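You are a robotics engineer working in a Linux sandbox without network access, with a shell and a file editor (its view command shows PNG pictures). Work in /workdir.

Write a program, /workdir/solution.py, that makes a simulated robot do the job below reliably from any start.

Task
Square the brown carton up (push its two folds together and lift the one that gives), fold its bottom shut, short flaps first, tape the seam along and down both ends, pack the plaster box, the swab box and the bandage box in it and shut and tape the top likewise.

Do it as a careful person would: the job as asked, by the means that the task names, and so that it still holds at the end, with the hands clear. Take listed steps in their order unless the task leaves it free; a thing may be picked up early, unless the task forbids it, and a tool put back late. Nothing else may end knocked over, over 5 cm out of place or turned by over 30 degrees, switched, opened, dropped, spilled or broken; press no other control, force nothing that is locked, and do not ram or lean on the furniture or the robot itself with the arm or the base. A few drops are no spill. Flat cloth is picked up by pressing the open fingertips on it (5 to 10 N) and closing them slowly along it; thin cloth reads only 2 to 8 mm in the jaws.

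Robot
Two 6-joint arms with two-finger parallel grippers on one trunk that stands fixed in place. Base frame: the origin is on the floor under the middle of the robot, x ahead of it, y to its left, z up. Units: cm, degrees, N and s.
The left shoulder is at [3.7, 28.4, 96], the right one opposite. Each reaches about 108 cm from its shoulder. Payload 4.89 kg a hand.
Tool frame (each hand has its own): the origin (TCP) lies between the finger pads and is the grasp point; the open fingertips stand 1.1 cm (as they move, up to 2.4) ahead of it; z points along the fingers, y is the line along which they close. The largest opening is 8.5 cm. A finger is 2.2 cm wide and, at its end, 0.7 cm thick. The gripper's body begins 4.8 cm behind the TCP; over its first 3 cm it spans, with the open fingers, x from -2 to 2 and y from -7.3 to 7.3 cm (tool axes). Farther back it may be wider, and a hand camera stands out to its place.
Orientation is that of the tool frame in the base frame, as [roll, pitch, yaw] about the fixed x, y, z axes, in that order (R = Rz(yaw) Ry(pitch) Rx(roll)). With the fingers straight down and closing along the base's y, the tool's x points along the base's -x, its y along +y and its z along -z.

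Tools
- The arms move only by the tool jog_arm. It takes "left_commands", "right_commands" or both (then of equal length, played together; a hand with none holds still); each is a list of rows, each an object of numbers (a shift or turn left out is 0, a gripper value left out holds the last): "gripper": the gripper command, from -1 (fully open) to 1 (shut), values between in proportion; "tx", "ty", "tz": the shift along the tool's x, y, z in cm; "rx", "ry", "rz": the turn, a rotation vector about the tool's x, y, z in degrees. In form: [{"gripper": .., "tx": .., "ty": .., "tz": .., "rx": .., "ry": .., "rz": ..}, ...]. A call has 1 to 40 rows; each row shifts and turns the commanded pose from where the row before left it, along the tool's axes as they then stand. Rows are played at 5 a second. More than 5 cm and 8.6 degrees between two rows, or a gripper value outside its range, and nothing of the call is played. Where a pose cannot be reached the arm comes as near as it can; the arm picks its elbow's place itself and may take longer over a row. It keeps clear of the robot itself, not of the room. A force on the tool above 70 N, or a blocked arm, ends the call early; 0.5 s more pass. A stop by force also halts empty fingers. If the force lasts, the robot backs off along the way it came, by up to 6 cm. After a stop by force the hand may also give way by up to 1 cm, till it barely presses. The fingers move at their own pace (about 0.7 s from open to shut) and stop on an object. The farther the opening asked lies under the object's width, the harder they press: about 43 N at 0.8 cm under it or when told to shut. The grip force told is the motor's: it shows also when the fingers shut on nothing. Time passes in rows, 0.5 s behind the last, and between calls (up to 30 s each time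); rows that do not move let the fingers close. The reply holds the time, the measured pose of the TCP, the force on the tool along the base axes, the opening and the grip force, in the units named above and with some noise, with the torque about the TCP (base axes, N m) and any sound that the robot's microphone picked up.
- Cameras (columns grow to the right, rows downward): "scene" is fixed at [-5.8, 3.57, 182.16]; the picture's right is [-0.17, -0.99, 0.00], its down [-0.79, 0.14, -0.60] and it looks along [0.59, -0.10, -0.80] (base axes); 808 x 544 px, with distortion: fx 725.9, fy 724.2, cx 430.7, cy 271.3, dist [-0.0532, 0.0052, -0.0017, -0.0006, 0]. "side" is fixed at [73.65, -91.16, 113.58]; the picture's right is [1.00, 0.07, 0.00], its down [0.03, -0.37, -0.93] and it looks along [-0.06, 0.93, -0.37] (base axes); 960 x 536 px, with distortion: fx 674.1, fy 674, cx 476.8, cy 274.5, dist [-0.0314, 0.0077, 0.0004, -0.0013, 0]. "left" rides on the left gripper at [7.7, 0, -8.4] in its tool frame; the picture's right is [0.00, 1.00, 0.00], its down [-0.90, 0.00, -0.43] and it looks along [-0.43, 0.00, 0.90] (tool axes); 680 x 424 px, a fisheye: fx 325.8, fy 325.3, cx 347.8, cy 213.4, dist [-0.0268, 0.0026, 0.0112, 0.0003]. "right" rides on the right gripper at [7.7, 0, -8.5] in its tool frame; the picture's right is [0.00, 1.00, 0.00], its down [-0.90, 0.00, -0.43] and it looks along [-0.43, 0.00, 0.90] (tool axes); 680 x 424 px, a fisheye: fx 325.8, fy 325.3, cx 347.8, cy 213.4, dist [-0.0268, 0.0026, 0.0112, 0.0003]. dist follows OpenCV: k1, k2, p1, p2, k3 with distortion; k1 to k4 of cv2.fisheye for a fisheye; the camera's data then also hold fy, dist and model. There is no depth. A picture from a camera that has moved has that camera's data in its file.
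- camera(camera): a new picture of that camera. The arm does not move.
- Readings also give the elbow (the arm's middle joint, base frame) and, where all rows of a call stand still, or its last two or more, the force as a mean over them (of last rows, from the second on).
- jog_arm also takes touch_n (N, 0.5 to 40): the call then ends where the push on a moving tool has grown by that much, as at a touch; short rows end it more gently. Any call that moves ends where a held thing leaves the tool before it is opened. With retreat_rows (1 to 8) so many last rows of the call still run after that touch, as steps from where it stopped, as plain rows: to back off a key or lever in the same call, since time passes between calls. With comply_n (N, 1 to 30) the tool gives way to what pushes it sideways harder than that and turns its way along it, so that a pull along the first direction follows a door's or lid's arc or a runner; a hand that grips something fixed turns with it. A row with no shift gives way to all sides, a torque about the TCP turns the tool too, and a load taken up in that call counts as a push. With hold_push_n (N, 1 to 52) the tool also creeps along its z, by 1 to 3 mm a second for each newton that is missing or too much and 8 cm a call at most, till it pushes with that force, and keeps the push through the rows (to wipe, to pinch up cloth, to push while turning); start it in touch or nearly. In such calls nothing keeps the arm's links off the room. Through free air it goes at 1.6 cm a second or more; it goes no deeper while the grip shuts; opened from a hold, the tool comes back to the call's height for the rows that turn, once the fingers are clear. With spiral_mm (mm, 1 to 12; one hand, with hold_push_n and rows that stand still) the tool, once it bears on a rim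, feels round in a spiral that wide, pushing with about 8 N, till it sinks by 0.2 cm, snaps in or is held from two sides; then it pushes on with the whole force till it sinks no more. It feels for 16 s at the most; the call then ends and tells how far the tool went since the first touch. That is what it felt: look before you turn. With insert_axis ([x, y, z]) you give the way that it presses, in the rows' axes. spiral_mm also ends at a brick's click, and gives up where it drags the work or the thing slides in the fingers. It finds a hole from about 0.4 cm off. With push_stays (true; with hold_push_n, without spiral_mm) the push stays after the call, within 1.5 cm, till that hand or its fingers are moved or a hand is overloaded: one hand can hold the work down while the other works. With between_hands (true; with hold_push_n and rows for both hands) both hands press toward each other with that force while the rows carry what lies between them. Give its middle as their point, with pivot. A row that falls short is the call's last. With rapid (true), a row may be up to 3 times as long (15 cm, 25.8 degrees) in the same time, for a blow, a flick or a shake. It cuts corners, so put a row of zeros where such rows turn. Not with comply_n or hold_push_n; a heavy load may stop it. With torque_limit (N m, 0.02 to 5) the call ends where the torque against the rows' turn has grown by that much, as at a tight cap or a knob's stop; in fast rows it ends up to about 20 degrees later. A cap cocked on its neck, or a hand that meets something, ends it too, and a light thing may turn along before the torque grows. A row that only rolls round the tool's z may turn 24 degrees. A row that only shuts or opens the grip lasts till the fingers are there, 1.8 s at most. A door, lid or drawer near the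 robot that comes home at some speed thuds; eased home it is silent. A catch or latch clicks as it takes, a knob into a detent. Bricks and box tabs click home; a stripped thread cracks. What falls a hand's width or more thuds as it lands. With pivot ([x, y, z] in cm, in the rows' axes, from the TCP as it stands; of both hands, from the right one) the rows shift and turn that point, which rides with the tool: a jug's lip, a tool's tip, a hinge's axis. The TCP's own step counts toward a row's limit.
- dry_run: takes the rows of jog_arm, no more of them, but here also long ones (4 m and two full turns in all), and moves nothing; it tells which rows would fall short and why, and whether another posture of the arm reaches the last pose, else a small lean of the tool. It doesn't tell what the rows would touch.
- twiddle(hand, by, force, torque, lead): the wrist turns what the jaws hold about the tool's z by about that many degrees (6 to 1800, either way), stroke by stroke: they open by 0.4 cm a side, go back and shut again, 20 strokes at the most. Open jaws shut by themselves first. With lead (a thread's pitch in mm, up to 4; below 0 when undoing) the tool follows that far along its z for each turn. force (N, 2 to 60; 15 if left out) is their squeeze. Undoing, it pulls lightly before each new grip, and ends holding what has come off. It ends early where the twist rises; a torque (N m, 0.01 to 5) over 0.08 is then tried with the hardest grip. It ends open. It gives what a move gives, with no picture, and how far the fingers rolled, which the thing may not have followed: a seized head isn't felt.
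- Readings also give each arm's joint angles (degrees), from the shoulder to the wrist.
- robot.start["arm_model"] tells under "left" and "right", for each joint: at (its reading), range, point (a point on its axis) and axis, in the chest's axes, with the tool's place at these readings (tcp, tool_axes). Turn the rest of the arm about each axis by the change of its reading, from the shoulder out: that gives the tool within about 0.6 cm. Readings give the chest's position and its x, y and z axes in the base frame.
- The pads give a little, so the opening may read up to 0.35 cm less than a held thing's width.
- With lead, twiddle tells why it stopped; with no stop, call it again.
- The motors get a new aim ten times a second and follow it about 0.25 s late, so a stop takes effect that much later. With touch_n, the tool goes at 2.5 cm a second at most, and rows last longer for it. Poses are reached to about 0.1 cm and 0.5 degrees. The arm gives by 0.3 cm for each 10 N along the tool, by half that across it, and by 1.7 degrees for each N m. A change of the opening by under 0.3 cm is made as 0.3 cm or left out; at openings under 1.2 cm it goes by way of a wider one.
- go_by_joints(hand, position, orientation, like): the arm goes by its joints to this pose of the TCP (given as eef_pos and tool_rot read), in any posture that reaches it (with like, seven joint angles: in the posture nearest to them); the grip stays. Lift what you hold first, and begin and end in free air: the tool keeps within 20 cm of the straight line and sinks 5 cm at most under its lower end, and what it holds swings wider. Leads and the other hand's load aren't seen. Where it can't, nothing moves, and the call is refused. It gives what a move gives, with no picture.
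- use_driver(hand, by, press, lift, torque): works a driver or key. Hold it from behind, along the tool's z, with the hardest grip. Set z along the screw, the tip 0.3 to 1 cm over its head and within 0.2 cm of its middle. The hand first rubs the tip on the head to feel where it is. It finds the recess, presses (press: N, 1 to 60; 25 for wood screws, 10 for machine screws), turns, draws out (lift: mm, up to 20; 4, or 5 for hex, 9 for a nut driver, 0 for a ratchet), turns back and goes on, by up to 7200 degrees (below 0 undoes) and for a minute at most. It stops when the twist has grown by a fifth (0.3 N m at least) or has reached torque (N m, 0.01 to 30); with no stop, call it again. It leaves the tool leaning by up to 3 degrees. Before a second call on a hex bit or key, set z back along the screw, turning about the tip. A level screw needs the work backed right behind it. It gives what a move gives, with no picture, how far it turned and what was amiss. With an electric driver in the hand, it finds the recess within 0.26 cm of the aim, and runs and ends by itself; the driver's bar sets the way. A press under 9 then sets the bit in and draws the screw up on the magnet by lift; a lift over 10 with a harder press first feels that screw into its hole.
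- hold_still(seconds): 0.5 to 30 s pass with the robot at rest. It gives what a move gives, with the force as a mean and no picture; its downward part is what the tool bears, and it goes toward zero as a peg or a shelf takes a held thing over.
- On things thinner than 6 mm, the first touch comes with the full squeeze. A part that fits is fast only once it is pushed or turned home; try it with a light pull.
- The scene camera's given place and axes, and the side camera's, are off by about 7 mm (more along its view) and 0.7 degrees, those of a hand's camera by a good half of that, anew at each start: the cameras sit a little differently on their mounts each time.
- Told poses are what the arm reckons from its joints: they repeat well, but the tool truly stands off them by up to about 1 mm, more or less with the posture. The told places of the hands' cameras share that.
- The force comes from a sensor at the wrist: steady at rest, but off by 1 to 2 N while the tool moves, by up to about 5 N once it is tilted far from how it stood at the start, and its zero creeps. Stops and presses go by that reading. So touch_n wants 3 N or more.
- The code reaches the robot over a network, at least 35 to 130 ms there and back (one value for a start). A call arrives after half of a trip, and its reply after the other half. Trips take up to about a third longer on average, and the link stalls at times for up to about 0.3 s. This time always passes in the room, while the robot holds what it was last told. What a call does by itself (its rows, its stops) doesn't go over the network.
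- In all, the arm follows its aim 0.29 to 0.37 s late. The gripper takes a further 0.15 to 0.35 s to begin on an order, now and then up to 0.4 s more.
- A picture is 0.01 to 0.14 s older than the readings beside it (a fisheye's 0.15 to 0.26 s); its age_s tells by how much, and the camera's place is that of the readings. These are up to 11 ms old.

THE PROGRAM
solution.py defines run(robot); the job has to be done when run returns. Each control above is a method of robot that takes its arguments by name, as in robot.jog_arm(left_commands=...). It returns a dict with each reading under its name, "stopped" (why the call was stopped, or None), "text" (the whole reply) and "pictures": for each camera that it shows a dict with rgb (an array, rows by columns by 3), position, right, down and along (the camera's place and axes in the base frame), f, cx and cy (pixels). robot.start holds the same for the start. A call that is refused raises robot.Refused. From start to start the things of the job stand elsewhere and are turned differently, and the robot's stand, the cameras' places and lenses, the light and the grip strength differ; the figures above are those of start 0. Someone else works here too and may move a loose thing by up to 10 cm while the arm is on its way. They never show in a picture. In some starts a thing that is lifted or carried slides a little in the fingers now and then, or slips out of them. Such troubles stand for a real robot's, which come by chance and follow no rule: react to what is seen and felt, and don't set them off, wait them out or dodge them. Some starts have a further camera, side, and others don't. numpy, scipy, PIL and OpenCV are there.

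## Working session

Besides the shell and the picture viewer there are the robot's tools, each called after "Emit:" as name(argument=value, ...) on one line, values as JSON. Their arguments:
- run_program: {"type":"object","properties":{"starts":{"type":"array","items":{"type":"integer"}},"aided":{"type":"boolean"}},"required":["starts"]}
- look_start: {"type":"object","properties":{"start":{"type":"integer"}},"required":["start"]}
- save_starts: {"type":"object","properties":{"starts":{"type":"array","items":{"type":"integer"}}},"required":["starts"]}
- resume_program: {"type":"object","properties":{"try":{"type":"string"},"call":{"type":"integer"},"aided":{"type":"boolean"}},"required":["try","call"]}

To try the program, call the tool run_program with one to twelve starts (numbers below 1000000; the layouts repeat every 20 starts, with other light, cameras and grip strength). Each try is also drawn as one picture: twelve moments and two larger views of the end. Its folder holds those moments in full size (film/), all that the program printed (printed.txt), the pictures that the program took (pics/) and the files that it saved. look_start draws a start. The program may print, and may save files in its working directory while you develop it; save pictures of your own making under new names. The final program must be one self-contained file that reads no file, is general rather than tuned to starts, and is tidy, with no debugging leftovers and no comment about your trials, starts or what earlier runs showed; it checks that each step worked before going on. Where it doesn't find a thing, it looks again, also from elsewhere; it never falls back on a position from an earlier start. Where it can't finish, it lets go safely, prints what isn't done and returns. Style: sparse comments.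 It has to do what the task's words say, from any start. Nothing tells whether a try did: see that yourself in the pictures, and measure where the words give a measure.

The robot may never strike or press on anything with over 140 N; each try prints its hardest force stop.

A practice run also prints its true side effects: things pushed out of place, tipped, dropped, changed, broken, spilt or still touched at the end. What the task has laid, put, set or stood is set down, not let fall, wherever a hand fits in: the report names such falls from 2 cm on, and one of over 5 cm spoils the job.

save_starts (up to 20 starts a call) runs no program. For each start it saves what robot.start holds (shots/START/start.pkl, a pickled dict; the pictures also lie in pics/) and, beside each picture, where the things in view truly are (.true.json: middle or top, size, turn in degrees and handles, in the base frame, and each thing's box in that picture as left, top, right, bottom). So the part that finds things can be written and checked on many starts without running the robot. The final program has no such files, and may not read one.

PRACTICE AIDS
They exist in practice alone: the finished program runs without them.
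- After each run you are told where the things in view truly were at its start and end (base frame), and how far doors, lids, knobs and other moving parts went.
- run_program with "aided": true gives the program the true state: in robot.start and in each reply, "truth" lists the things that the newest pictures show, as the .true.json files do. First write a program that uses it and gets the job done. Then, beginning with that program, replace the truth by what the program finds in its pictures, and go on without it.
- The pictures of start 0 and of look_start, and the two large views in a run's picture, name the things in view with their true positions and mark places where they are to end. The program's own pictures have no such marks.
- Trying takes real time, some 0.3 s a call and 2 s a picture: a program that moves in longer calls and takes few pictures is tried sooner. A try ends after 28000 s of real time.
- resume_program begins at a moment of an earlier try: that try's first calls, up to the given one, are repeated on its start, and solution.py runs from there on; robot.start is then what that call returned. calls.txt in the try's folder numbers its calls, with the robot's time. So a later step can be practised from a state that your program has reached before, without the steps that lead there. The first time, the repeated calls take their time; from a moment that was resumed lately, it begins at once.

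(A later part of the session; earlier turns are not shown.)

```bash
cd /workdir; ls src dev; wc -l src/*.py dev/*.py
```

```text
dev:
arm.py
base0.py
cam.py
crop.py
e1.py
e2.py
e3.py
e4.py
fake.py
kin.py
mont.py
ortho.py
sim.py
steps_old.py

src:
core.py
dev.py
lay.py
steps.py
t1.py
t2.py
t3.py
  333 src/core.py
   41 src/dev.py
    2 src/lay.py
  345 src/steps.py
   21 src/t1.py
   16 src/t2.py
   46 src/t3.py
   70 dev/arm.py
   84 dev/base0.py
   44 dev/cam.py
    9 dev/crop.py
   27 dev/e1.py
   36 dev/e2.py
   30 dev/e3.py
   22 dev/e4.py
   29 dev/fake.py
   35 dev/kin.py
   16 dev/mont.py
   13 dev/ortho.py
   19 dev/sim.py
  131 dev/steps_old.py
 1369 total
```

```bash
cd /workdir; cat src/core.py
```

```text
"""Squares a flat carton up, shuts and tapes its bottom, packs three boxes and shuts and tapes its top."""
import itertools
import re
from functools import partial

import cv2
import numpy as np
from numpy.linalg import inv, norm
from scipy.spatial.transform import Rotation

X, Y, Z = np.eye(3)
HANDS = ('left', 'right')
SIGN = {'left': -1, 'right': 1}


class Failed(Exception):
    """A step did not work."""


# ---------------------------------------------------------------- geometry

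def sin(a):
    return np.sin(np.radians(a))


def cos(a):
    return np.cos(np.radians(a))


def unit(v):
    return np.asarray(v, float) / norm(v)


def wrap(a, period=360):
    return (a + period / 2) % period - period / 2


def shift(*v):
    T = np.eye(4)
    T[:3, 3] = v[0] if len(v) == 1 else v
    return T


def spin(axis, angle=1.0):
    T = np.eye(4)
    T[:3, :3] = Rotation.from_rotvec(np.asarray(axis, float) * angle, degrees=True).as_matrix()
    return T


def turn_of(T):
    return Rotation.from_matrix(T[:3, :3]).as_rotvec(degrees=True)


def apply(T, points):
    return np.asarray(points, float) @ T[:3, :3].T + T[:3, 3]


def flat(x, y, z, yaw):
    return shift(x, y, z) @ spin(Z, yaw)


def yaw_of(T):
    return np.degrees(np.arctan2(T[1, 0], T[0, 0]))


def tool(along, camera_side, at, point=(0, 0, 0)):
    """The hand's pose with its fingers `along` and its own `point` lying `at`."""
    z = unit(along)
    y = unit(np.cross(z, camera_side))
    T = np.eye(4)
    T[:3, :3] = np.column_stack([np.cross(y, z), y, z])
    T[:3, 3] = np.asarray(at, float) - T[:3, :3] @ point
    return T


def between(A, B, t):
    T = A @ spin(turn_of(inv(A) @ B), t)
    T[:3, 3] = A[:3, 3] + t * (B[:3, 3] - A[:3, 3])
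    return T


def leaning(x, y=0):
    """The way of fingers that point down from a hand leaning by these angles toward x and y."""
    return -unit([np.tan(np.radians(x)), np.tan(np.radians(y)), 1])


def press(along, camera_side, points, at, normal):
    """The hand's pose with the foremost of its `points` lying `at` a face with this normal."""
    R = tool(along, camera_side, (0, 0, 0))
    points = apply(R, points)
    depth = points @ normal
    weights = np.exp((depth.min() - depth) / 0.3)
    point = weights @ points / weights.sum()
    return shift(at - point + normal * (point @ normal - depth.min())) @ R


def fingertips(gap, sides=(-1, 1)):
    return [(x, s * (gap / 2 + y), tip(gap)) for x in (-1.1, 1.1) for y in (0, 0.7) for s in sides]


def tip(gap):
    """How far the fingertips stand ahead of the TCP at this opening."""
    return np.sqrt(5.72 ** 2 - (gap / 2 - 0.55) ** 2) - 3.26


def block(T, size):
    return inv(T), np.asarray(size, float) / 2


def clearance(centres, radii, blocks):
    """For each pose, the least distance of its balls from the blocks."""
    least = np.full(len(centres), 50.0)
    for T, half in blocks:
        d = np.abs(apply(T, centres)) - half
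        d = norm(np.maximum(d, 0), axis=-1) + np.minimum(d.max(-1), 0)
        least = np.minimum(least, (d - radii).min(1))
    return least


# ---------------------------------------------------------------- arms

UPPER, FORE, SIDE, WRIST, HAND = 42.5, 39.2, 13.4, 10.0, 24.2
SHOULDER = {h: np.array([6.0, -42.0 * s, 96.0]) for h, s in SIGN.items()}
BEAM = block(shift(0, 0, 40), (32, 112, 80))
PALM = np.array([(0, 0, -14, 4), (8, 0, -10.2, 2.8), (-3.8, 0, -10.5, 2.3), (0, 0, -8, 3),
                 (0, 5.4, -8, 2), (0, -5.4, -8, 2)])
FINGERS = np.array([(0, y, z, r) for y in (-3.5, 0, 3.5) for z, r in ((0.5, 1.8), (-3.5, 2.4))])


class Posture:
    """An arm at each of some poses: joint angles, balls that enclose it, and its ease (1 good, 0 at a limit)."""

    def __init__(self, hand, poses, extra=()):
        poses = np.asarray(poses)
        s, x, z = SIGN[hand], poses[:, :3, 0], poses[:, :3, 2]
        wrist = poses[:, :3, 3] - HAND * z - SHOULDER[hand]
        radius = np.maximum(norm(wrist[:, :2], axis=1), SIDE + 0.1)
        pan = np.arctan2(wrist[:, 1], wrist[:, 0]) - s * np.arcsin(SIDE / radius)
        out = np.stack([np.cos(pan), np.sin(pan), 0 * pan], 1)
        across = np.cross(Z, out)
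        bend = np.arccos(np.clip(s * (z * across).sum(1), -1, 1))
        pitch = np.arctan2(-(z * out).sum(1), -z[:, 2])
        link = np.cos(pitch)[:, None] * out - np.sin(pitch)[:, None] * Z
        end = wrist - WRIST * link - s * SIDE * across
        length = norm(end, axis=1)
        elbow = np.arccos(np.clip((length ** 2 - UPPER ** 2 - FORE ** 2) / (2 * UPPER * FORE), -1, 1))
        lift = (np.arctan2((end * out).sum(1), end[:, 2])
                - np.arctan2(FORE * np.sin(elbow), UPPER + FORE * np.cos(elbow)))
        roll = s * np.arctan2((np.cross(-link, x) * z).sum(1), -(link * x).sum(1))
        q = np.degrees(np.stack([pan, lift, elbow, lift + elbow - pitch, bend, np.unwrap(roll)], 1))
        self.q = q
        self.ease = np.min([(UPPER + FORE - 0.3 - length) / 3, (radius - 22) / 8, (160 - q[:, 2]) / 12,
                            (268 - q[:, 3]) / 15, (q[:, 3] + 10) / 20, (80 - np.abs(q[:, 4] - 90)) / 15,
                            (172 - np.abs(q[:, 5])) / 10], 0)
        joint = UPPER * (np.sin(lift)[:, None] * out + np.cos(lift)[:, None] * Z)
        balls = [(s * 13.8 * across + joint * t, 6) for t in np.linspace(0.2, 1, 6)]
        balls += [(joint + (end - joint) * t, 5.8 - 1.3 * t) for t in np.linspace(0, 1, 8)]
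        balls += [(end + s * SIDE * across * t, 4.6) for t in (0.5, 1)]
        balls += [(wrist + link * t, 4.6) for t in (-12.5, -5)] + [(wrist + z * t, 4.6) for t in (-2.5, 0, 5)]
        own = np.vstack([PALM, *extra])
        self.centres = np.concatenate([np.stack([c for c, _ in balls], 1) + SHOULDER[hand],
                                       np.einsum('nij,kj->nki', poses[:, :3, :3], own[:, :3]) + poses[:, None, :3, 3]], 1)
        self.radii = np.concatenate([[r for _, r in balls], own[:, 3]])

    def room(self, blocks):
        return clearance(self.centres, self.radii, blocks)

    def apart(self, other):
        d = norm(self.centres[:, 6:, None] - other.centres[:, None, 6:], axis=-1)
        return (d - self.radii[6:, None] - other.radii[6:]).min((1, 2))

    def merit(self, blocks):
        return min(1.0, self.ease.min(), self.room(blocks).min() / 3)


def choose(options, blocks, extra=None, keep=12):
    """Of each hand's options (cost, poses, note) those that go best together; gives the merit and the notes."""
    ranked = []
    for hand, some in options.items():
        rated = []
        for cost, poses, note in some:
            posture = Posture(hand, poses, (extra or {}).get(hand, ()))
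            rated.append((posture.merit(blocks), cost, posture, note))
        ranked.append(sorted(rated, key=lambda r: r[1] - r[0])[:keep])
    best = None
    for picks in itertools.product(*ranked):
        merit, cost = min(p[0] for p in picks), sum(p[1] for p in picks)
        if best and merit - cost <= best[0]:
            continue
        if len(picks) == 2:
            merit = min(merit, (picks[0][2].apart(picks[1][2]).min() - 1) / 4)
        if not best or merit - cost > best[0]:
            best = merit - cost, merit, {h: p[3] for h, p in zip(options, picks)}
    return best[1:]


def swing(hand, A, B, n, before=(), after=()):
    """Poses from A to B, between those before and after, that roll the wrist the way its joint allows."""
    axis = np.cross(A[:3, 2], B[:3, 2])
    tilt = axis / max(norm(axis), 1e-9) * np.degrees(np.arctan2(norm(axis), A[:3, 2] @ B[:3, 2]))
    roll = turn_of(inv(spin(tilt) @ A) @ B)[2]
    times = np.linspace(0, 1, n + 1)

    def path(by):
        poses = np.array([spin(tilt, t) @ A @ spin(Z, by * t) for t in times])
        poses[:, :3, 3] = A[:3, 3] + times[:, None] * (B[:3, 3] - A[:3, 3])
        return [*before, *poses, *after]

    poses = path(roll)
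    last = Posture(hand, poses).q[-1, 5]
    if abs(last) > 180:
        poses = path(roll - 360 * np.sign(last) * SIGN[hand])
    return poses[1:]


class Arms:
    def __init__(self, robot):
        self.robot = robot
        self.last = dict(robot.start)
        self.aim = {h: self.pose(h) for h in HANDS}
        self.load = {h: () for h in HANDS}
        self.holding = set()

    def pose(self, hand):
        T = shift(self.last[hand + '_eef_pos'])
        T[:3, :3] = Rotation.from_euler('xyz', self.last[hand + '_tool_rot'], degrees=True).as_matrix()
        return T

    def force(self, hand):
        return np.array(self.last[hand + '_ft_force'], float)

    def gap(self, hand):
        return self.last[hand + '_finger_gap']

    def settle(self, *hands):
        for h in hands or HANDS:
            self.aim[h] = self.pose(h)

    def move(self, paths, step=3.0, turn=7.0, gap=None, rest=0, **options):
        """Takes the hands through their poses together; gives the reason if the move was cut short."""
        paths = {h: [self.aim[h], *np.reshape(p, (-1, 4, 4))] for h, p in paths.items()}
        rows = {h: [] for h in paths}
        for k in range(1, max(map(len, paths.values()))):
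            legs = {h: (p[min(k - 1, len(p) - 1)], p[min(k, len(p) - 1)]) for h, p in paths.items()}
            n = max(max(norm(B[:3, 3] - A[:3, 3]) / step, norm(turn_of(inv(A) @ B)) / turn) for A, B in legs.values())
            n = max(1, int(np.ceil(n - 1e-6)))
            for h, (A, B) in legs.items():
                rows[h] += [between(A, B, i / n) for i in range(1, n + 1)]
        for h in rows:
            rows[h] += [rows[h][-1]] * rest
        for first in range(0, max(map(len, rows.values())), 40):
            commands = {}
            for h in rows:
                commands[h + '_commands'] = []
                for T in rows[h][first:first + 40]:
                    D, self.aim[h] = inv(self.aim[h]) @ T, T
                    row = dict(zip(('tx', 'ty', 'tz', 'rx', 'ry', 'rz'), map(float, [*D[:3, 3], *turn_of(D)])))
                    if gap is not None:
                        row['gripper'] = float(np.clip(1 - (gap[h] if isinstance(gap, dict) else gap) / 4.25, -1, 1))
                    commands[h + '_commands'].append(row)
            reply = self.robot.jog_arm(**commands, **options)
            self.last.update(reply)
            trouble = reply['stopped'] or ('out of reach' if 'out of reach' in reply['text'] else None)
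            if trouble:
                self.settle(*rows)
                if 'left the tool' in trouble and not self.holding & set(rows):
                    row = first + int(re.search(r'row (\d+)', trouble).group(1)) - 1
                    return self.move({h: r[row:] or r[-1:] for h, r in rows.items()}, step, turn, gap, **options)
                return trouble
        return None

    def go(self, paths, **how):
        trouble = self.move(paths, **how)
        if trouble:
            raise Failed(trouble)

    def grip(self, gap, *hands):
        self.move({h: self.aim[h] for h in hands}, gap=gap, rest=4)

    def take(self, gap, *hands):
        self.grip(gap, *hands)
        self.holding |= set(hands)

    def release(self, gap, *hands):
        self.holding -= set(hands)
        self.load.update({h: () for h in hands})
        self.grip(gap, *hands)

    def back_off(self, by, *hands, **how):
        self.settle(*hands)
        self.go({h: self.aim[h] @ shift(0, 0, -by) for h in hands}, **how)

    def route(self, start, goals, blocks):
        """The hands' paths through free air, by way of places high enough to clear the blocks and each other."""
        ends = {h: (start[h], goals.get(h, start[h])) for h in HANDS}
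        best = None
        for rise, draw in ((0, 0), (6, 0), (12, 0), (12, 8), (20, 8), (20, 16), (30, 12), (30, 24)):
            paths = {}
            for h, (A, B) in ends.items():
                if h not in goals:
                    paths[h] = [A] * 18
                    continue
                top = max(A[2, 3], B[2, 3], min(A[2, 3], B[2, 3]) + rise) if rise else 0
                over = []
                for T in (A, B):
                    home = unit((SHOULDER[h] - T[:3, 3]) * (1, 1, 0)) * draw
                    over.append(shift(home + Z * max(0, top - T[2, 3])) @ T)
                paths[h] = swing(h, *over, 12, [between(A, over[0], t) for t in (0, 0.3, 0.6)],
                                 [between(over[1], B, t) for t in (0.4, 0.7, 1)])
            postures = {h: Posture(h, [ends[h][0], *paths[h]], (FINGERS, *self.load[h])) for h in HANDS}
            measures = [(postures['left'].apart(postures['right']) - 1) / 4]
            for h in goals:
                measures += [postures[h].ease, postures[h].room(blocks) / 3]
            worst = min(m.min() - min(1, m[0], m[-1]) for m in measures) - rise / 300 - draw / 300
            if not best or worst > best[0]:
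                best = worst, {h: paths[h] for h in goals}
        return best

    def travel(self, goals, blocks, gap=None, step=4.0):
        self.settle(*goals)
        worst, paths = self.route(self.aim, goals, blocks)
        stages = [paths]
        if len(goals) == 2 and worst < -0.3:
            for order in (HANDS, HANDS[::-1]):
                a = self.route(self.aim, {order[0]: goals[order[0]]}, blocks)
                b = self.route({**self.aim, order[0]: goals[order[0]]}, {order[1]: goals[order[1]]}, blocks)
                if min(a[0], b[0]) > worst:
                    worst, stages = min(a[0], b[0]), [a[1], b[1]]
        note('route', round(worst, 2)) if worst < -0.25 else None
        for paths in stages:
            moved = [k for k in range(18) if any(
                not np.allclose(p[k], p[k - 1] if k else self.aim[h], atol=1e-3) for h, p in paths.items())]
            self.go({h: [p[k] for k in moved or [0]] for h, p in paths.items()}, step=step, turn=8.3, gap=gap, rest=1)
```

```bash
cd /workdir; cat src/steps.py; cat src/dev.py src/t1.py; cat dev/sim.py; cat mk.sh
```

```text
# ---------------------------------------------------------------- the job

LONG, SHORT, DEEP, FLAP, BOARD = 22.0, 15.0, 9.6, 7.5, 0.35
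TALL = DEEP / 2 + FLAP
ROLLER = shift(14.2, -5.05, 0)
HELD = inv(ROLLER) @ tool((sin(30), 0, -cos(30)), -X, (-6, -1.71, 0.2))
GUN_BALLS = np.array([(0, 0, 1.5, 1.6), (0, 0, -1.5, 1.6), (-4, 3, 0, 3), (-10.75, 6, 0, 5.4),
                      (-19, 3.3, 0, 2.2), (-23, 3.3, 0, 2.2), (-27.5, 3.3, 0, 2.2)])
GUN_BALLS[:, :3] = apply(inv(HELD), GUN_BALLS[:, :3])


def up(by, T):
    return shift(0, 0, by) @ T


def on_flap(outward, angle, radius, clear=0.0, inner=False):
    """A point on a flap that is folded in by this angle, and its normal, seen from the middle of the opening."""
    hinge = LONG / 2 * outward - BOARD * Z if outward[0] else SHORT / 2 * outward
    along, face = cos(angle) * Z - sin(angle) * outward, sin(angle) * Z + cos(angle) * outward
    if inner:
        return hinge + radius * along - clear * face, -face
    return hinge + radius * along + (BOARD + clear) * face, face


class Job:
    def __init__(self, robot):
        self.arms = Arms(robot)
        self.fixed = [BEAM]
        self.loose = {}

    def blocks(self, *but):
        return self.fixed + [b for name, b in self.loose.items() if name not in but]

    def plan(self, what, paths, but=(), more=(), extra=None):
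        """Picks for each hand the best of the paths that its function gives; a hand without one stays where it is."""
        options = {}
        for hand, (path, *choices) in paths.items():
            options[hand] = [(sum(c.index(v) for c, v in zip(choices, how)) / 100, path(*how), how)
                             for how in itertools.product(*choices)]
        n = len(options[hand][0][1])
        for hand in set(HANDS) - set(options):
            options[hand] = [(0, [self.arms.pose(hand)] * n, None)]
        merit, picks = choose(options, self.blocks('carton', *but) + list(more), extra or self.arms.load, keep=20)
        note('plan', what, round(merit, 2), picks)
        if merit < -0.2:
            raise Failed('no way for the arms to ' + what)
        return {h: paths[h][0](*picks[h]) for h in paths}

    def travel(self, goals, **how):
        self.arms.travel(goals, self.blocks(), **how)

    def follow(self, paths, first, last=None, **how):
        self.arms.go({h: p[first:last] for h, p in paths.items()}, **how)

    def square(self, F):
        """Pushes the flat carton's folds together and lifts the right one; F lies under its lower long wall."""
        arc = ((0, -1.5, 0), (0, 0, 0), (0, 0.8, 0), (8, 0.8, 0), (15, 0.7, 0), (25, 0.4, 0), (35, 0.2, 0),
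               (47, 0.2, 0), (60, 0.2, 0), (70, 0.1, 0), (80, 0, 0), (86, 0, 0.1), (92, 0, 0.15), (98, 0, 0.15),
               (85, 0, 0), (70, 0, 0), (55, 0, 0), (44, 0, 0), (36, -1, -1))

        def left():
            poses = []
            for angle, squeeze, _ in arc:
                lean = np.interp(angle, (50, 86, 98), (8, 24, 30))
                at = (-11 + min(squeeze, 0) - np.interp(angle, (50, 86), (0, 0.25)), 0, max(BOARD, 2.2 * sin(lean) + 0.05))
                poses.append(F @ tool(leaning(-lean), -X, at, (-1.1, 0, tip(5))))
            return [up(6, poses[0]), *poses, up(8, poses[-1])]

        def right(side, toward):
            poses = []
            for angle, squeeze, sink in arc:
                lean, angle = np.interp(angle, (30, 100), (18, 40)), max(angle, 2)
                at = (11 - squeeze + (SHORT - sink) * cos(angle), 0, BOARD + (SHORT - sink) * sin(angle))
                corner = (-1.1 * side, 0.7 * side * np.sign(toward), tip(0))
                poses.append(F @ shift(at) @ spin(X, toward) @ tool(leaning(lean), side * X, (0, 0, 0), corner))
            return [up(6, poses[0]), *poses, poses[-1] @ shift(0, 0, -4)]

        paths = self.plan('square the carton', {'left': (left,), 'right': (right, (-1, 1), (0, 15, 25, 35))})
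        self.travel({h: p[0] for h, p in paths.items()}, gap={'left': 5, 'right': 0})
        self.follow(paths, 1, 2, step=1.5, rest=1)
        self.follow(paths, 2, 4, step=0.3, rest=2)
        probe('pushed')
        self.follow(paths, 4, 15, step=1, rest=3)
        probe('raised')
        self.follow(paths, 15, step=2)
        self.loose['carton'] = block(F @ shift(5.5, 0, 5), (34, 24.6, 10))

    def stand_tube(self, F, angle, place):
        """Takes the lying tube by its short flaps, creases its corners well past square and stands it bottom up."""
        start = F @ shift(7.5 * cos(angle), 0, BOARD + 7.5 * sin(angle))
        high = place @ shift(0, -2, 16.5)
        states = [(start, angle), (up(4, start), angle), (between(start, high, 0.6), 75), (high, 90)]
        states += [(high @ spin(X, -t), 90) for t in (15, 30, 45)]
        states += [(high @ spin(X, -45), a) for a in (100, 110, 120, 131, 120, 110, 100, 90)]
        states += [(high @ spin(X, -t), 90) for t in (60, 75, 90)] + [(place @ shift(0, 0, TALL + 0.3) @ spin(X, -90), 90)]

        def path(s, side, tilt, offset):
            poses = []
            for T, a in states:
                wall = np.array([cos(a), 0, sin(a)])
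                at = s * (11 * X + BOARD / 2 * np.cross(Y, wall)) - 10.1 * Y + offset * wall
                poses.append(T @ tool(cos(tilt) * Y - sin(tilt) * wall, side * wall, at))
            return [poses[0] @ shift(0, 0, -8), *poses, poses[-1] @ shift(0, 0, -6)]

        paths = self.plan('stand the tube up', {
            h: (partial(path, SIGN[h]), (1, -1), (20, 10, 30, 0, 40, -10, 50), (0, 3.5, -3.5)) for h in HANDS})
        self.travel({h: p[0] for h, p in paths.items()}, gap=6)
        self.follow(paths, 1, 2, step=1.5, rest=1)
        self.arms.take(0, *HANDS)
        probe('pinched')
        self.follow(paths, 2, 12, step=2, turn=5, rest=3)
        probe('overbent')
        self.follow(paths, 12, -1, step=2, turn=5, rest=2)
        probe('down')
        self.arms.release(3, *HANDS)
        self.follow(paths, -1, step=2)
        self.loose['carton'] = block(place @ shift(0, 0, TALL), (23, 16, 2 * TALL))

    def shut(self, C, splay=0):
        """Folds the short flaps, then the long ones, and leaves the left hand holding them down."""
        def short_left(side, back, lean):
            finger = fingertips(8.5, [-side])
            poses = [C @ press(leaning(-lean, back), side * Y, finger, *np.add(on_flap(-X, *f), [3.2 * Y, 0 * Y]))
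                     for f in ((0, 5.8, 2), (0, 5.8), (15, 5.8), (30, 5.8), (45, 6), (55, 6.2), (62, 6.4), (76, 6.4),
                               (92 + 1.4 * lean, 6.4))]
            return [up(5, poses[0]), *poses, poses[-1]]

        def short_right(side, lean, front):
            poses = [C @ press(leaning(lean, -front), side * X, fingertips(0), *np.add(on_flap(X, *f), [3.2 * Y, 0 * Y]))
                     for f in ((0, 5.8, 2), (0, 5.8), (15, 5.8), (32, 5.6), (52, 5), (72, 4), (88, 3.2), (92, 3.2),
                               (92, 3.2))]
            return [up(5, poses[0]), *poses, C @ shift(5, 0, 10) @ inv(C) @ poses[-1]]

        paths = self.plan('fold the short flaps', {'left': (short_left, (1, -1), (0, 10, 20), (0, 5)),
                                                   'right': (short_right, (1, -1), (35, 45, 25), (0, 15, 25))})
        self.travel({h: p[0] for h, p in paths.items()}, gap={'left': 8.5, 'right': 0})
        self.follow(paths, 1, -1, step=1.2, rest=1)
        self.follow(paths, -1, step=2.5)
        probe('short flaps', True)

        def front(side, lean, aside):
            arc = [(-splay, 5.8, 2), (-splay, 5.8), (-splay / 2, 5.8), (10, 5.8), (25, 5.8), (40, 5.5), (55, 5), (70, 4.3),
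                   (82, 3.8), (90, 3.5, -0.35)]
            poses = [C @ press(leaning(aside, -lean), side * Y, fingertips(0),
                               *np.add(on_flap(-Y, *f), [np.interp(f[0], (40, 85), (1, 3.5)) * X, 0 * X])) for f in arc]
            return [up(5, poses[0]), *poses]

        paths = self.plan('fold the front flap', {'right': (front, (-1, 1), (35, 45, 25), (10, 25, 0))})
        self.travel({'right': paths['right'][0]})
        self.follow(paths, 1, step=1.2, rest=1)
        probe('front flap', True)

        def back(side, lean):
            arc = [(-splay, 5.5, 2), (-splay, 5.5), (-splay / 2, 5.5), (10, 5.5), (25, 5.3), (40, 5), (55, 4.5), (70, 3.8),
                   (82, 3.2), (90, 2.9, -0.9)]
            poses = [C @ press(leaning(-lean), side * X, fingertips(8.5, [-side]), *np.add(on_flap(Y, *f), [-4.5 * X, 0 * X]))
                     for f in arc]
            return [up(5, poses[0]), *poses]

        self.arms.go({'left': up(9.5, self.arms.aim['left'])}, step=2.5)
        paths = self.plan('fold the back flap', {'left': (back, (-1, 1), (35, 45, 25))})
        self.travel({'left': paths['left'][0]})
        self.follow(paths, 1, step=1.2, rest=1)
        self.arms.back_off(7, 'right')
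        probe('shut', True)
        self.loose['carton'] = block(C @ shift(0, 0, -10), (23, 16, 20.7))

    def tape(self, C, G):
        """Runs the gun up the right end, along the seam and down the left end, and cuts the tape."""
        arms = self.arms

        def gun(u, z, angle):
            return C @ shift(u, 0, z) @ spin(X, 90) @ spin(Z, angle) @ HELD

        def roller():
            return apply(inv(C), (arms.pose('right') @ inv(HELD))[:3, 3])

        def roll(goal, **how):
            axis = -between(arms.aim['right'], goal, 0.5)[2, :3]
            arms.go({'right': goal}, hold_push_n=8, insert_axis=axis.tolist(), **how)

        grasp = G @ ROLLER @ HELD
        above = up(3, grasp @ shift(0, 0, -8))
        self.plan('take the gun', {'right': (lambda: [above, grasp],)}, ['red tape gun'])
        self.travel({'right': above}, gap=5)
        arms.go({'right': grasp}, step=2, rest=1)
        arms.take(0, 'right')
        arms.settle('right')
        arms.go({'right': up(5, grasp)})
        probe('gun')
        arms.load['right'] = (GUN_BALLS,)
        place = self.loose.pop('red tape gun')
        self.travel({'right': gun(15.5, -4.6, -80)})
        arms.move({'right': gun(10.5, -4.6, -80)}, step=0.4, touch_n=3)
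        wall = roller()[0]
        arms.go({'right': gun(wall - 0.9, -4.6, -80)}, step=0.3, rest=2)
        probe(f'wall {wall:.2f} {roller()}')
        arms.go({'right': [gun(wall - 0.9, 1.9, -80), gun(wall - 1.3, 2.1, -80)]}, step=0.8)
        probe(f'over {roller()}')
        roll(arms.aim['right'], rest=7)
        top = roller()[2]
        probe(f'top {roller()}')
        arms.settle('right')
        roll(gun(wall - 5.5, top, -80), step=0.8)
        probe(f'begun {roller()}')

        lifted = up(4, arms.pose('left'))

        def brace(side, lean, u, aside):
            T = C @ press(leaning(0, lean), side * Y, fingertips(8.5), np.array([u, 5.8, BOARD - 0.7]), Z)
            T = shift(T[:3, 3]) @ spin(Z, aside) @ shift(-T[:3, 3]) @ T
            return [lifted, *swing('left', lifted, up(4, T), 4), *[T] * 9]

        run = [gun(7, 1.6, -80)] * 5 + [gun(u, 1.6, -65 - u) for u in (4, 0, -4, -8, -11)]
        run += [gun(-13, 1, -42), gun(-12.5, -6, -42), gun(-17, -6, -54), gun(-17, 5, -54)]
        path = self.plan('hold the carton from behind', {'left': (brace, (1, -1), (40, 35, 45), (-3, -5), (0, 10)),
                                                         'right': (lambda: run,)})['left']
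        arms.settle('left')
        arms.go({'left': path[:5]})
        arms.go({'left': path[5]}, step=1.2, rest=1)
        arms.settle('right')
        roll(gun(wall - 23.6, top, -55), step=1)
        probe(f'edge {roller()}')
        top = roller()[2]
        arms.settle('right')
        arms.go({'right': [gun(wall - 24, top + 0.3, -42), gun(wall - 25.6, top, -42), gun(wall - 25.6, top - 1.4, -42)]},
                step=0.8, turn=5)
        arms.move({'right': gun(wall - 22, top - 1.4, -42)}, step=0.3, touch_n=3)
        far = roller()[0]
        arms.go({'right': gun(far + 0.8, top - 1.4, -42)}, step=0.3, rest=2)
        probe(f'far {far:.2f} {roller()}')
        arms.go({'right': gun(far + 0.8, top - 7.8, -42)}, step=0.7, rest=1)
        probe(f'down {roller()}')
        arms.go({'right': gun(far + 0.8, top - 7.8, -53)}, turn=3, rest=1)
        probe(f'cut {roller()}')
        arms.settle('right')
        arms.go({'right': [gun(far - 4, top - 7.8, -53), gun(far - 4, top + 4, -53)]}, step=2.5)
        self.travel({'right': up(5, grasp)})
        arms.go({'right': up(0.1, grasp)}, step=1.2, rest=1)
        arms.release(5, 'right')
        self.loose['red tape gun'] = place
        arms.settle()
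        arms.go({'right': above, 'left': up(6, arms.aim['left'])})
        probe('taped', True)

    def quarter_turn(self, K, height, place):
        """Takes the carton between both hands by its end walls and tips it away; K is the middle of its walls."""
        end = up(height + 0.1, place)
        top = max(K[2, 3], end[2, 3]) + 4 - K[2, 3]
        states = [K] + [up(top + K[2, 3] - T[2, 3], T) @ spin(X, -90 * t)
                        for t in np.linspace(0, 1, 7) for T in [between(K, end, t)]] + [end @ spin(X, -90)]

        def path(s, lean, start, side):
            along = -s * sin(lean) * X + cos(lean) * (sin(start) * Y - cos(start) * Z)
            grasp = [press(along, side * s * X, fingertips(5), s * (LONG / 2 + BOARD + clear) * X + 0.8 * (Z - Y), s * X)
                     for clear in (4, 0)]
            return [up(4, K @ grasp[0]), K @ grasp[0], *[T @ grasp[1] for T in states], states[-1] @ grasp[0],
                    up(4, states[-1] @ grasp[0])]

        paths = self.plan('turn the carton over', {
            h: (partial(path, SIGN[h]), (45, 35, 55, 28), (70, 60, 80, 50, 90), (1,)) for h in HANDS})
        self.travel({h: p[0] for h, p in paths.items()}, gap=5)
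        self.follow(paths, 1, 2, step=2)
        free = {h: self.arms.force(h) for h in HANDS}
        self.follow(paths, 2, 3, step=1, rest=1)
        squeeze = 0
        for _ in range(6):
            push = np.mean([SIGN[h] * (self.arms.force(h) - free[h]) @ K[:3, 0] for h in HANDS])
            note('push', squeeze, push)
            if push > 7:
                break
            squeeze += np.clip((10 - push) / 45, 0.08, 0.25)
            self.arms.go({h: shift(-SIGN[h] * squeeze * K[:3, 0]) @ p[2] for h, p in paths.items()}, rest=2)
        for h, p in paths.items():
            p[2:-2] = [shift(-SIGN[h] * squeeze * T[:3, 0]) @ pose for T, pose in zip(states, p[2:-2])]
        self.follow(paths, 3, -3, step=2, turn=5)
        self.follow(paths, -3, -2, step=1.2, rest=1)
        probe('turned')
        self.follow(paths, -2, step=1.5)

    def turn_over(self, P, place):
        self.quarter_turn(up(TALL, P), SHORT / 2 + BOARD, place)
        self.loose['carton'] = block(place @ shift(0, -FLAP / 2, 7.85), (23, DEEP + FLAP, 15.7))
        probe('lying', True)
        self.quarter_turn(up(SHORT / 2 + BOARD, place), DEEP / 2 + BOARD, place)
        self.loose['carton'] = block(up(8.7, place), (23, 16, 17.4))
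        probe('upright', True)

    def splay(self, C):
        """Bends the long flaps outward, to make room for the hand."""
        def path(s, side, lean, outward):
            arc = [(0, 5.8, 2.5), (0, 5.8), (-15, 5.8), (-30, 5.8), (-45, 5.8), (-55, 5.8), (-35, 5.8, 0.5), (-15, 5.8, 1)]
            poses = [C @ press(leaning(s * lean, -s * outward), side * s * X, fingertips(0), *on_flap(-s * Y, *f, inner=True))
                     for f in arc]
            return [up(4, poses[0]), *poses, up(5, poses[-1])]

        ends = [block(C @ shift(s * 11.2, 0, 3.5), (0.4, 14.4, 7.5)) for s in (-1, 1)]
        paths = self.plan('open the flaps out', {
            h: (partial(path, SIGN[h]), (-1, 1), (30, 40, 20), (0, -10)) for h in HANDS}, more=ends)
        self.travel({h: p[0] for h, p in paths.items()}, gap=0)
        self.follow(paths, 1, 7, step=1.2, rest=4)
        self.follow(paths, 7, step=2)
        self.loose['carton'] = block(C @ shift(0, 0, -1.5), (23, 23, 18))
        probe('splayed', True)

    def pack(self, name, I, size, C, u, floor):
        """Sets a small box, which lies at I, lengthwise into the carton."""
        arms = self.arms
        goal = C @ shift(u, 0, floor + size[2] / 2)
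        outline = np.array([(9.8, 0, -8.5), (9.8, 0, -12), (-5.6, 0, -8.5), (-5.6, 0, -12.5), (-3.8, 0, -16), (3.8, 0, -16)])

        def grasp(side, lean, offset):
            return press(leaning(lean), side * X, fingertips(size[1]), np.array([offset, 0, 1.2 - size[2] / 2]), Z)

        def fits(how):
            points = apply(inv(C) @ goal @ grasp(*how), outline)
            return np.abs(points[points[:, 2] < FLAP + 1, 0]).max() < LONG / 2 - 0.9

        def path(how, flip):
            source, T = I @ spin(Z, flip) @ grasp(*how), goal @ grasp(*how)
            over = up(FLAP + 3 - floor, T)
            return [up(7, source), source, up(over[2, 3] - source[2, 3], source), over, up(1, T), T]

        inward = -np.sign(u)
        hows = [how for how in itertools.product((inward, -inward), (0, -10, 10, -20, 20), (0, inward, 2 * inward)) if fits(how)]
        poses = self.plan('pack the ' + name, {'left': (path, hows, (0, 180))}, [name])['left']
        self.travel({'left': poses[0]}, gap=size[1] + 1.8)
        arms.go({'left': poses[1]}, step=2, rest=1)
        arms.take(size[1] - 0.6, 'left')
        probe('gripped')
        del self.loose[name]
        arms.go({'left': poses[2]})
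        self.travel({'left': poses[3]})
        arms.go({'left': poses[4]}, step=2, rest=1)
        probe('inside')
        arms.move({'left': up(-0.6, poses[5])}, step=0.2, touch_n=3)
        probe(f'set {(arms.pose("left") - poses[5])[2, 3]:.2f}')
        arms.release(size[1] + 1, 'left')
        arms.go({'left': poses[3]}, step=2.5)
        probe('packed', True)

    def park(self, hand, P):
        self.travel({hand: P @ tool(leaning(SIGN[hand] * 10, -15), -Y, (SIGN[hand] * 27, -8, 30))})


np.set_printoptions(precision=2, suppress=True, linewidth=200)
DEV = {}


def note(*a):
    print(*a)


def truth(rep):
    t = rep['truth']
    return {x['name']: x for x in (t.get('things', t) if isinstance(t, dict) else t)}


def probe(what, look=False, cams=()):
    job = DEV['job']; a = job.arms; W = inv(DEV['W']); R = W[:3, :3]
    print(f"[{what}] t={a.last['time']}", a.last.get('stopped') or '', [l for l in a.last['text'].split('\n') if 'sound' in l or 'heard' in l])
    for h in HANDS:
        print('   ', h[0], apply(W, a.pose(h)[:3, 3]), 'e', R @ (a.pose(h) - a.aim[h])[:3, 3], 'F', np.round(R @ a.force(h), 1), 'T', R @ a.last[h + '_ft_torque'], 'g', a.gap(h), np.round(np.delete(a.last[h + '_joint angles'], 2)).astype(int))
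    T = {}
    for c in ([DEV['cam']] if look else []) + list(cams):
        T.update(truth(a.robot.camera(camera=c)))
    if T:
        print('    STATE', ' '.join(sorted(f"{n[13:].replace(' flap', '').replace(' bottom', 'B').replace(' top', 'T').replace(' wall', 'W')}={t['now']:.0f}" for n, t in T.items() if 'now' in t)))
        for n in ('brown carton', 'red tape gun'):
            if n in T: print('    ', n, apply(W, T[n]['centre']), 'yaw', round(wrap(T[n]['yaw'] - yaw_of(DEV['W'])), 1), 'tilt', T[n]['tilt'])
    return T


def setup(robot, T0=None):
    job = DEV['job'] = Job(robot)
    T = T0 or truth(robot.start)
    c = T['brown carton']
    F = DEV['W'] = flat(*c['centre'][:2], 72, c['yaw'])
    DEV['cam'] = 'side'
    job.fixed += [block(F @ shift(0, 11, -36), (160, 50, 72)), block(F @ shift(0, 42, 50), (300, 20, 300)),
                  block(F @ shift(7.5, 13.8, 0) @ spin(X, -24) @ shift(0, 2, 14.5), (46, 4, 29))]
    for n in ('plaster box', 'swab box', 'bandage box', 'red tape gun'):
        if n in T: job.loose[n] = block(flat(*T[n]['centre'], T[n]['yaw']), T[n]['size'])
    return job, F, T


def run(robot, du=None, dv=-2, dyaw=0):
    job, F, T = setup(robot)
    job.loose['carton'] = block(F @ shift(7.5, 0, .6), (37, 24.6, 1.2))
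    job.square(F)
    P = F @ flat(DEV.get('du', 0), DEV.get('dv', -2), 0, DEV.get('dyaw', 0))
    job.stand_tube(F, 40, P)
    G = flat(*T['red tape gun']['centre'], T['red tape gun']['yaw'])
    job.shut(up(FLAP + DEEP, P))
    job.tape(up(FLAP + DEEP, P), G)
    job.turn_over(P, P)
    C = up(DEEP + BOARD, P)
    job.splay(C)
    job.park('right', P)
    floor = BOARD - DEEP
    for name, u, z in (('plaster box', -5, floor), ('swab box', 5.2, floor), ('bandage box', -5, floor + 3.2)):
        t = T[name]
        job.pack(name, flat(*t['centre'], t['yaw']), t['size'], C, u, z)
    job.shut(C, 25)
    job.tape(C, G)
import sys; sys.path.insert(0,'/workdir/dev')
from fake import *
src=''.join(open(f'/workdir/src/{n}.py').read() for n in sys.argv[1].split(','))
g={}; exec(compile(src,'sol','exec'),g); g['probe']=lambda *a,**k:{}
import os
g['DEV'].update({k:float(v) for k,v in (p.split('=') for p in os.environ.get('P','').split())})
for i in map(int,sys.argv[2:]) if len(sys.argv)>2 else range(20):
    out=[]; V=len(sys.argv)==3; g['note']=lambda *a:out.append(' '.join(map(str,a)).replace("'left': ",'').replace("'right': ",'')) if a[0]=='route' or a[0]=='plan' and (V or a[2]<.5) else None
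    r=Fake(i)
    try: g['run'](r)
    except g['Failed'] as e: out.append('FAILED '+str(e))
    if not r.rows: print(i,out); continue
    P={h:g['Posture'](h,r.log[h]) for h in r.log}; job=g['DEV']['job']
    print(i,'rows',r.rows,'ease',*[f'{P[h].ease.min():.2f}@{P[h].ease.argmin()}' for h in P],'room',*[f"{P[h].room(job.fixed).min():.1f}" for h in P],'apart %.1f@%d'%(P['left'].apart(P['right']).min(),P['left'].apart(P['right']).argmin()),'|',' | '.join(o if V else o.split('{')[0].replace('plan ','') for o in out))
    if V:
        for h in P:
            q=P[h].q; k=np.where(np.abs(np.diff(q,axis=0)).max(1)>14)[0]; print(h,'jumps',[(int(j),q[j].round().astype(int).tolist()) for j in k[:6]],'roll',q[:,5].min().round(),q[:,5].max().round())
            k=np.where(np.abs(q[:,5])>175)[0]
            if len(k): print(k[0],q[k[0]-30:k[0]+10:4].round())
#!/bin/bash
cd /workdir; cat $(for n in "$@"; do echo src/$n.py; done) > solution.py
```

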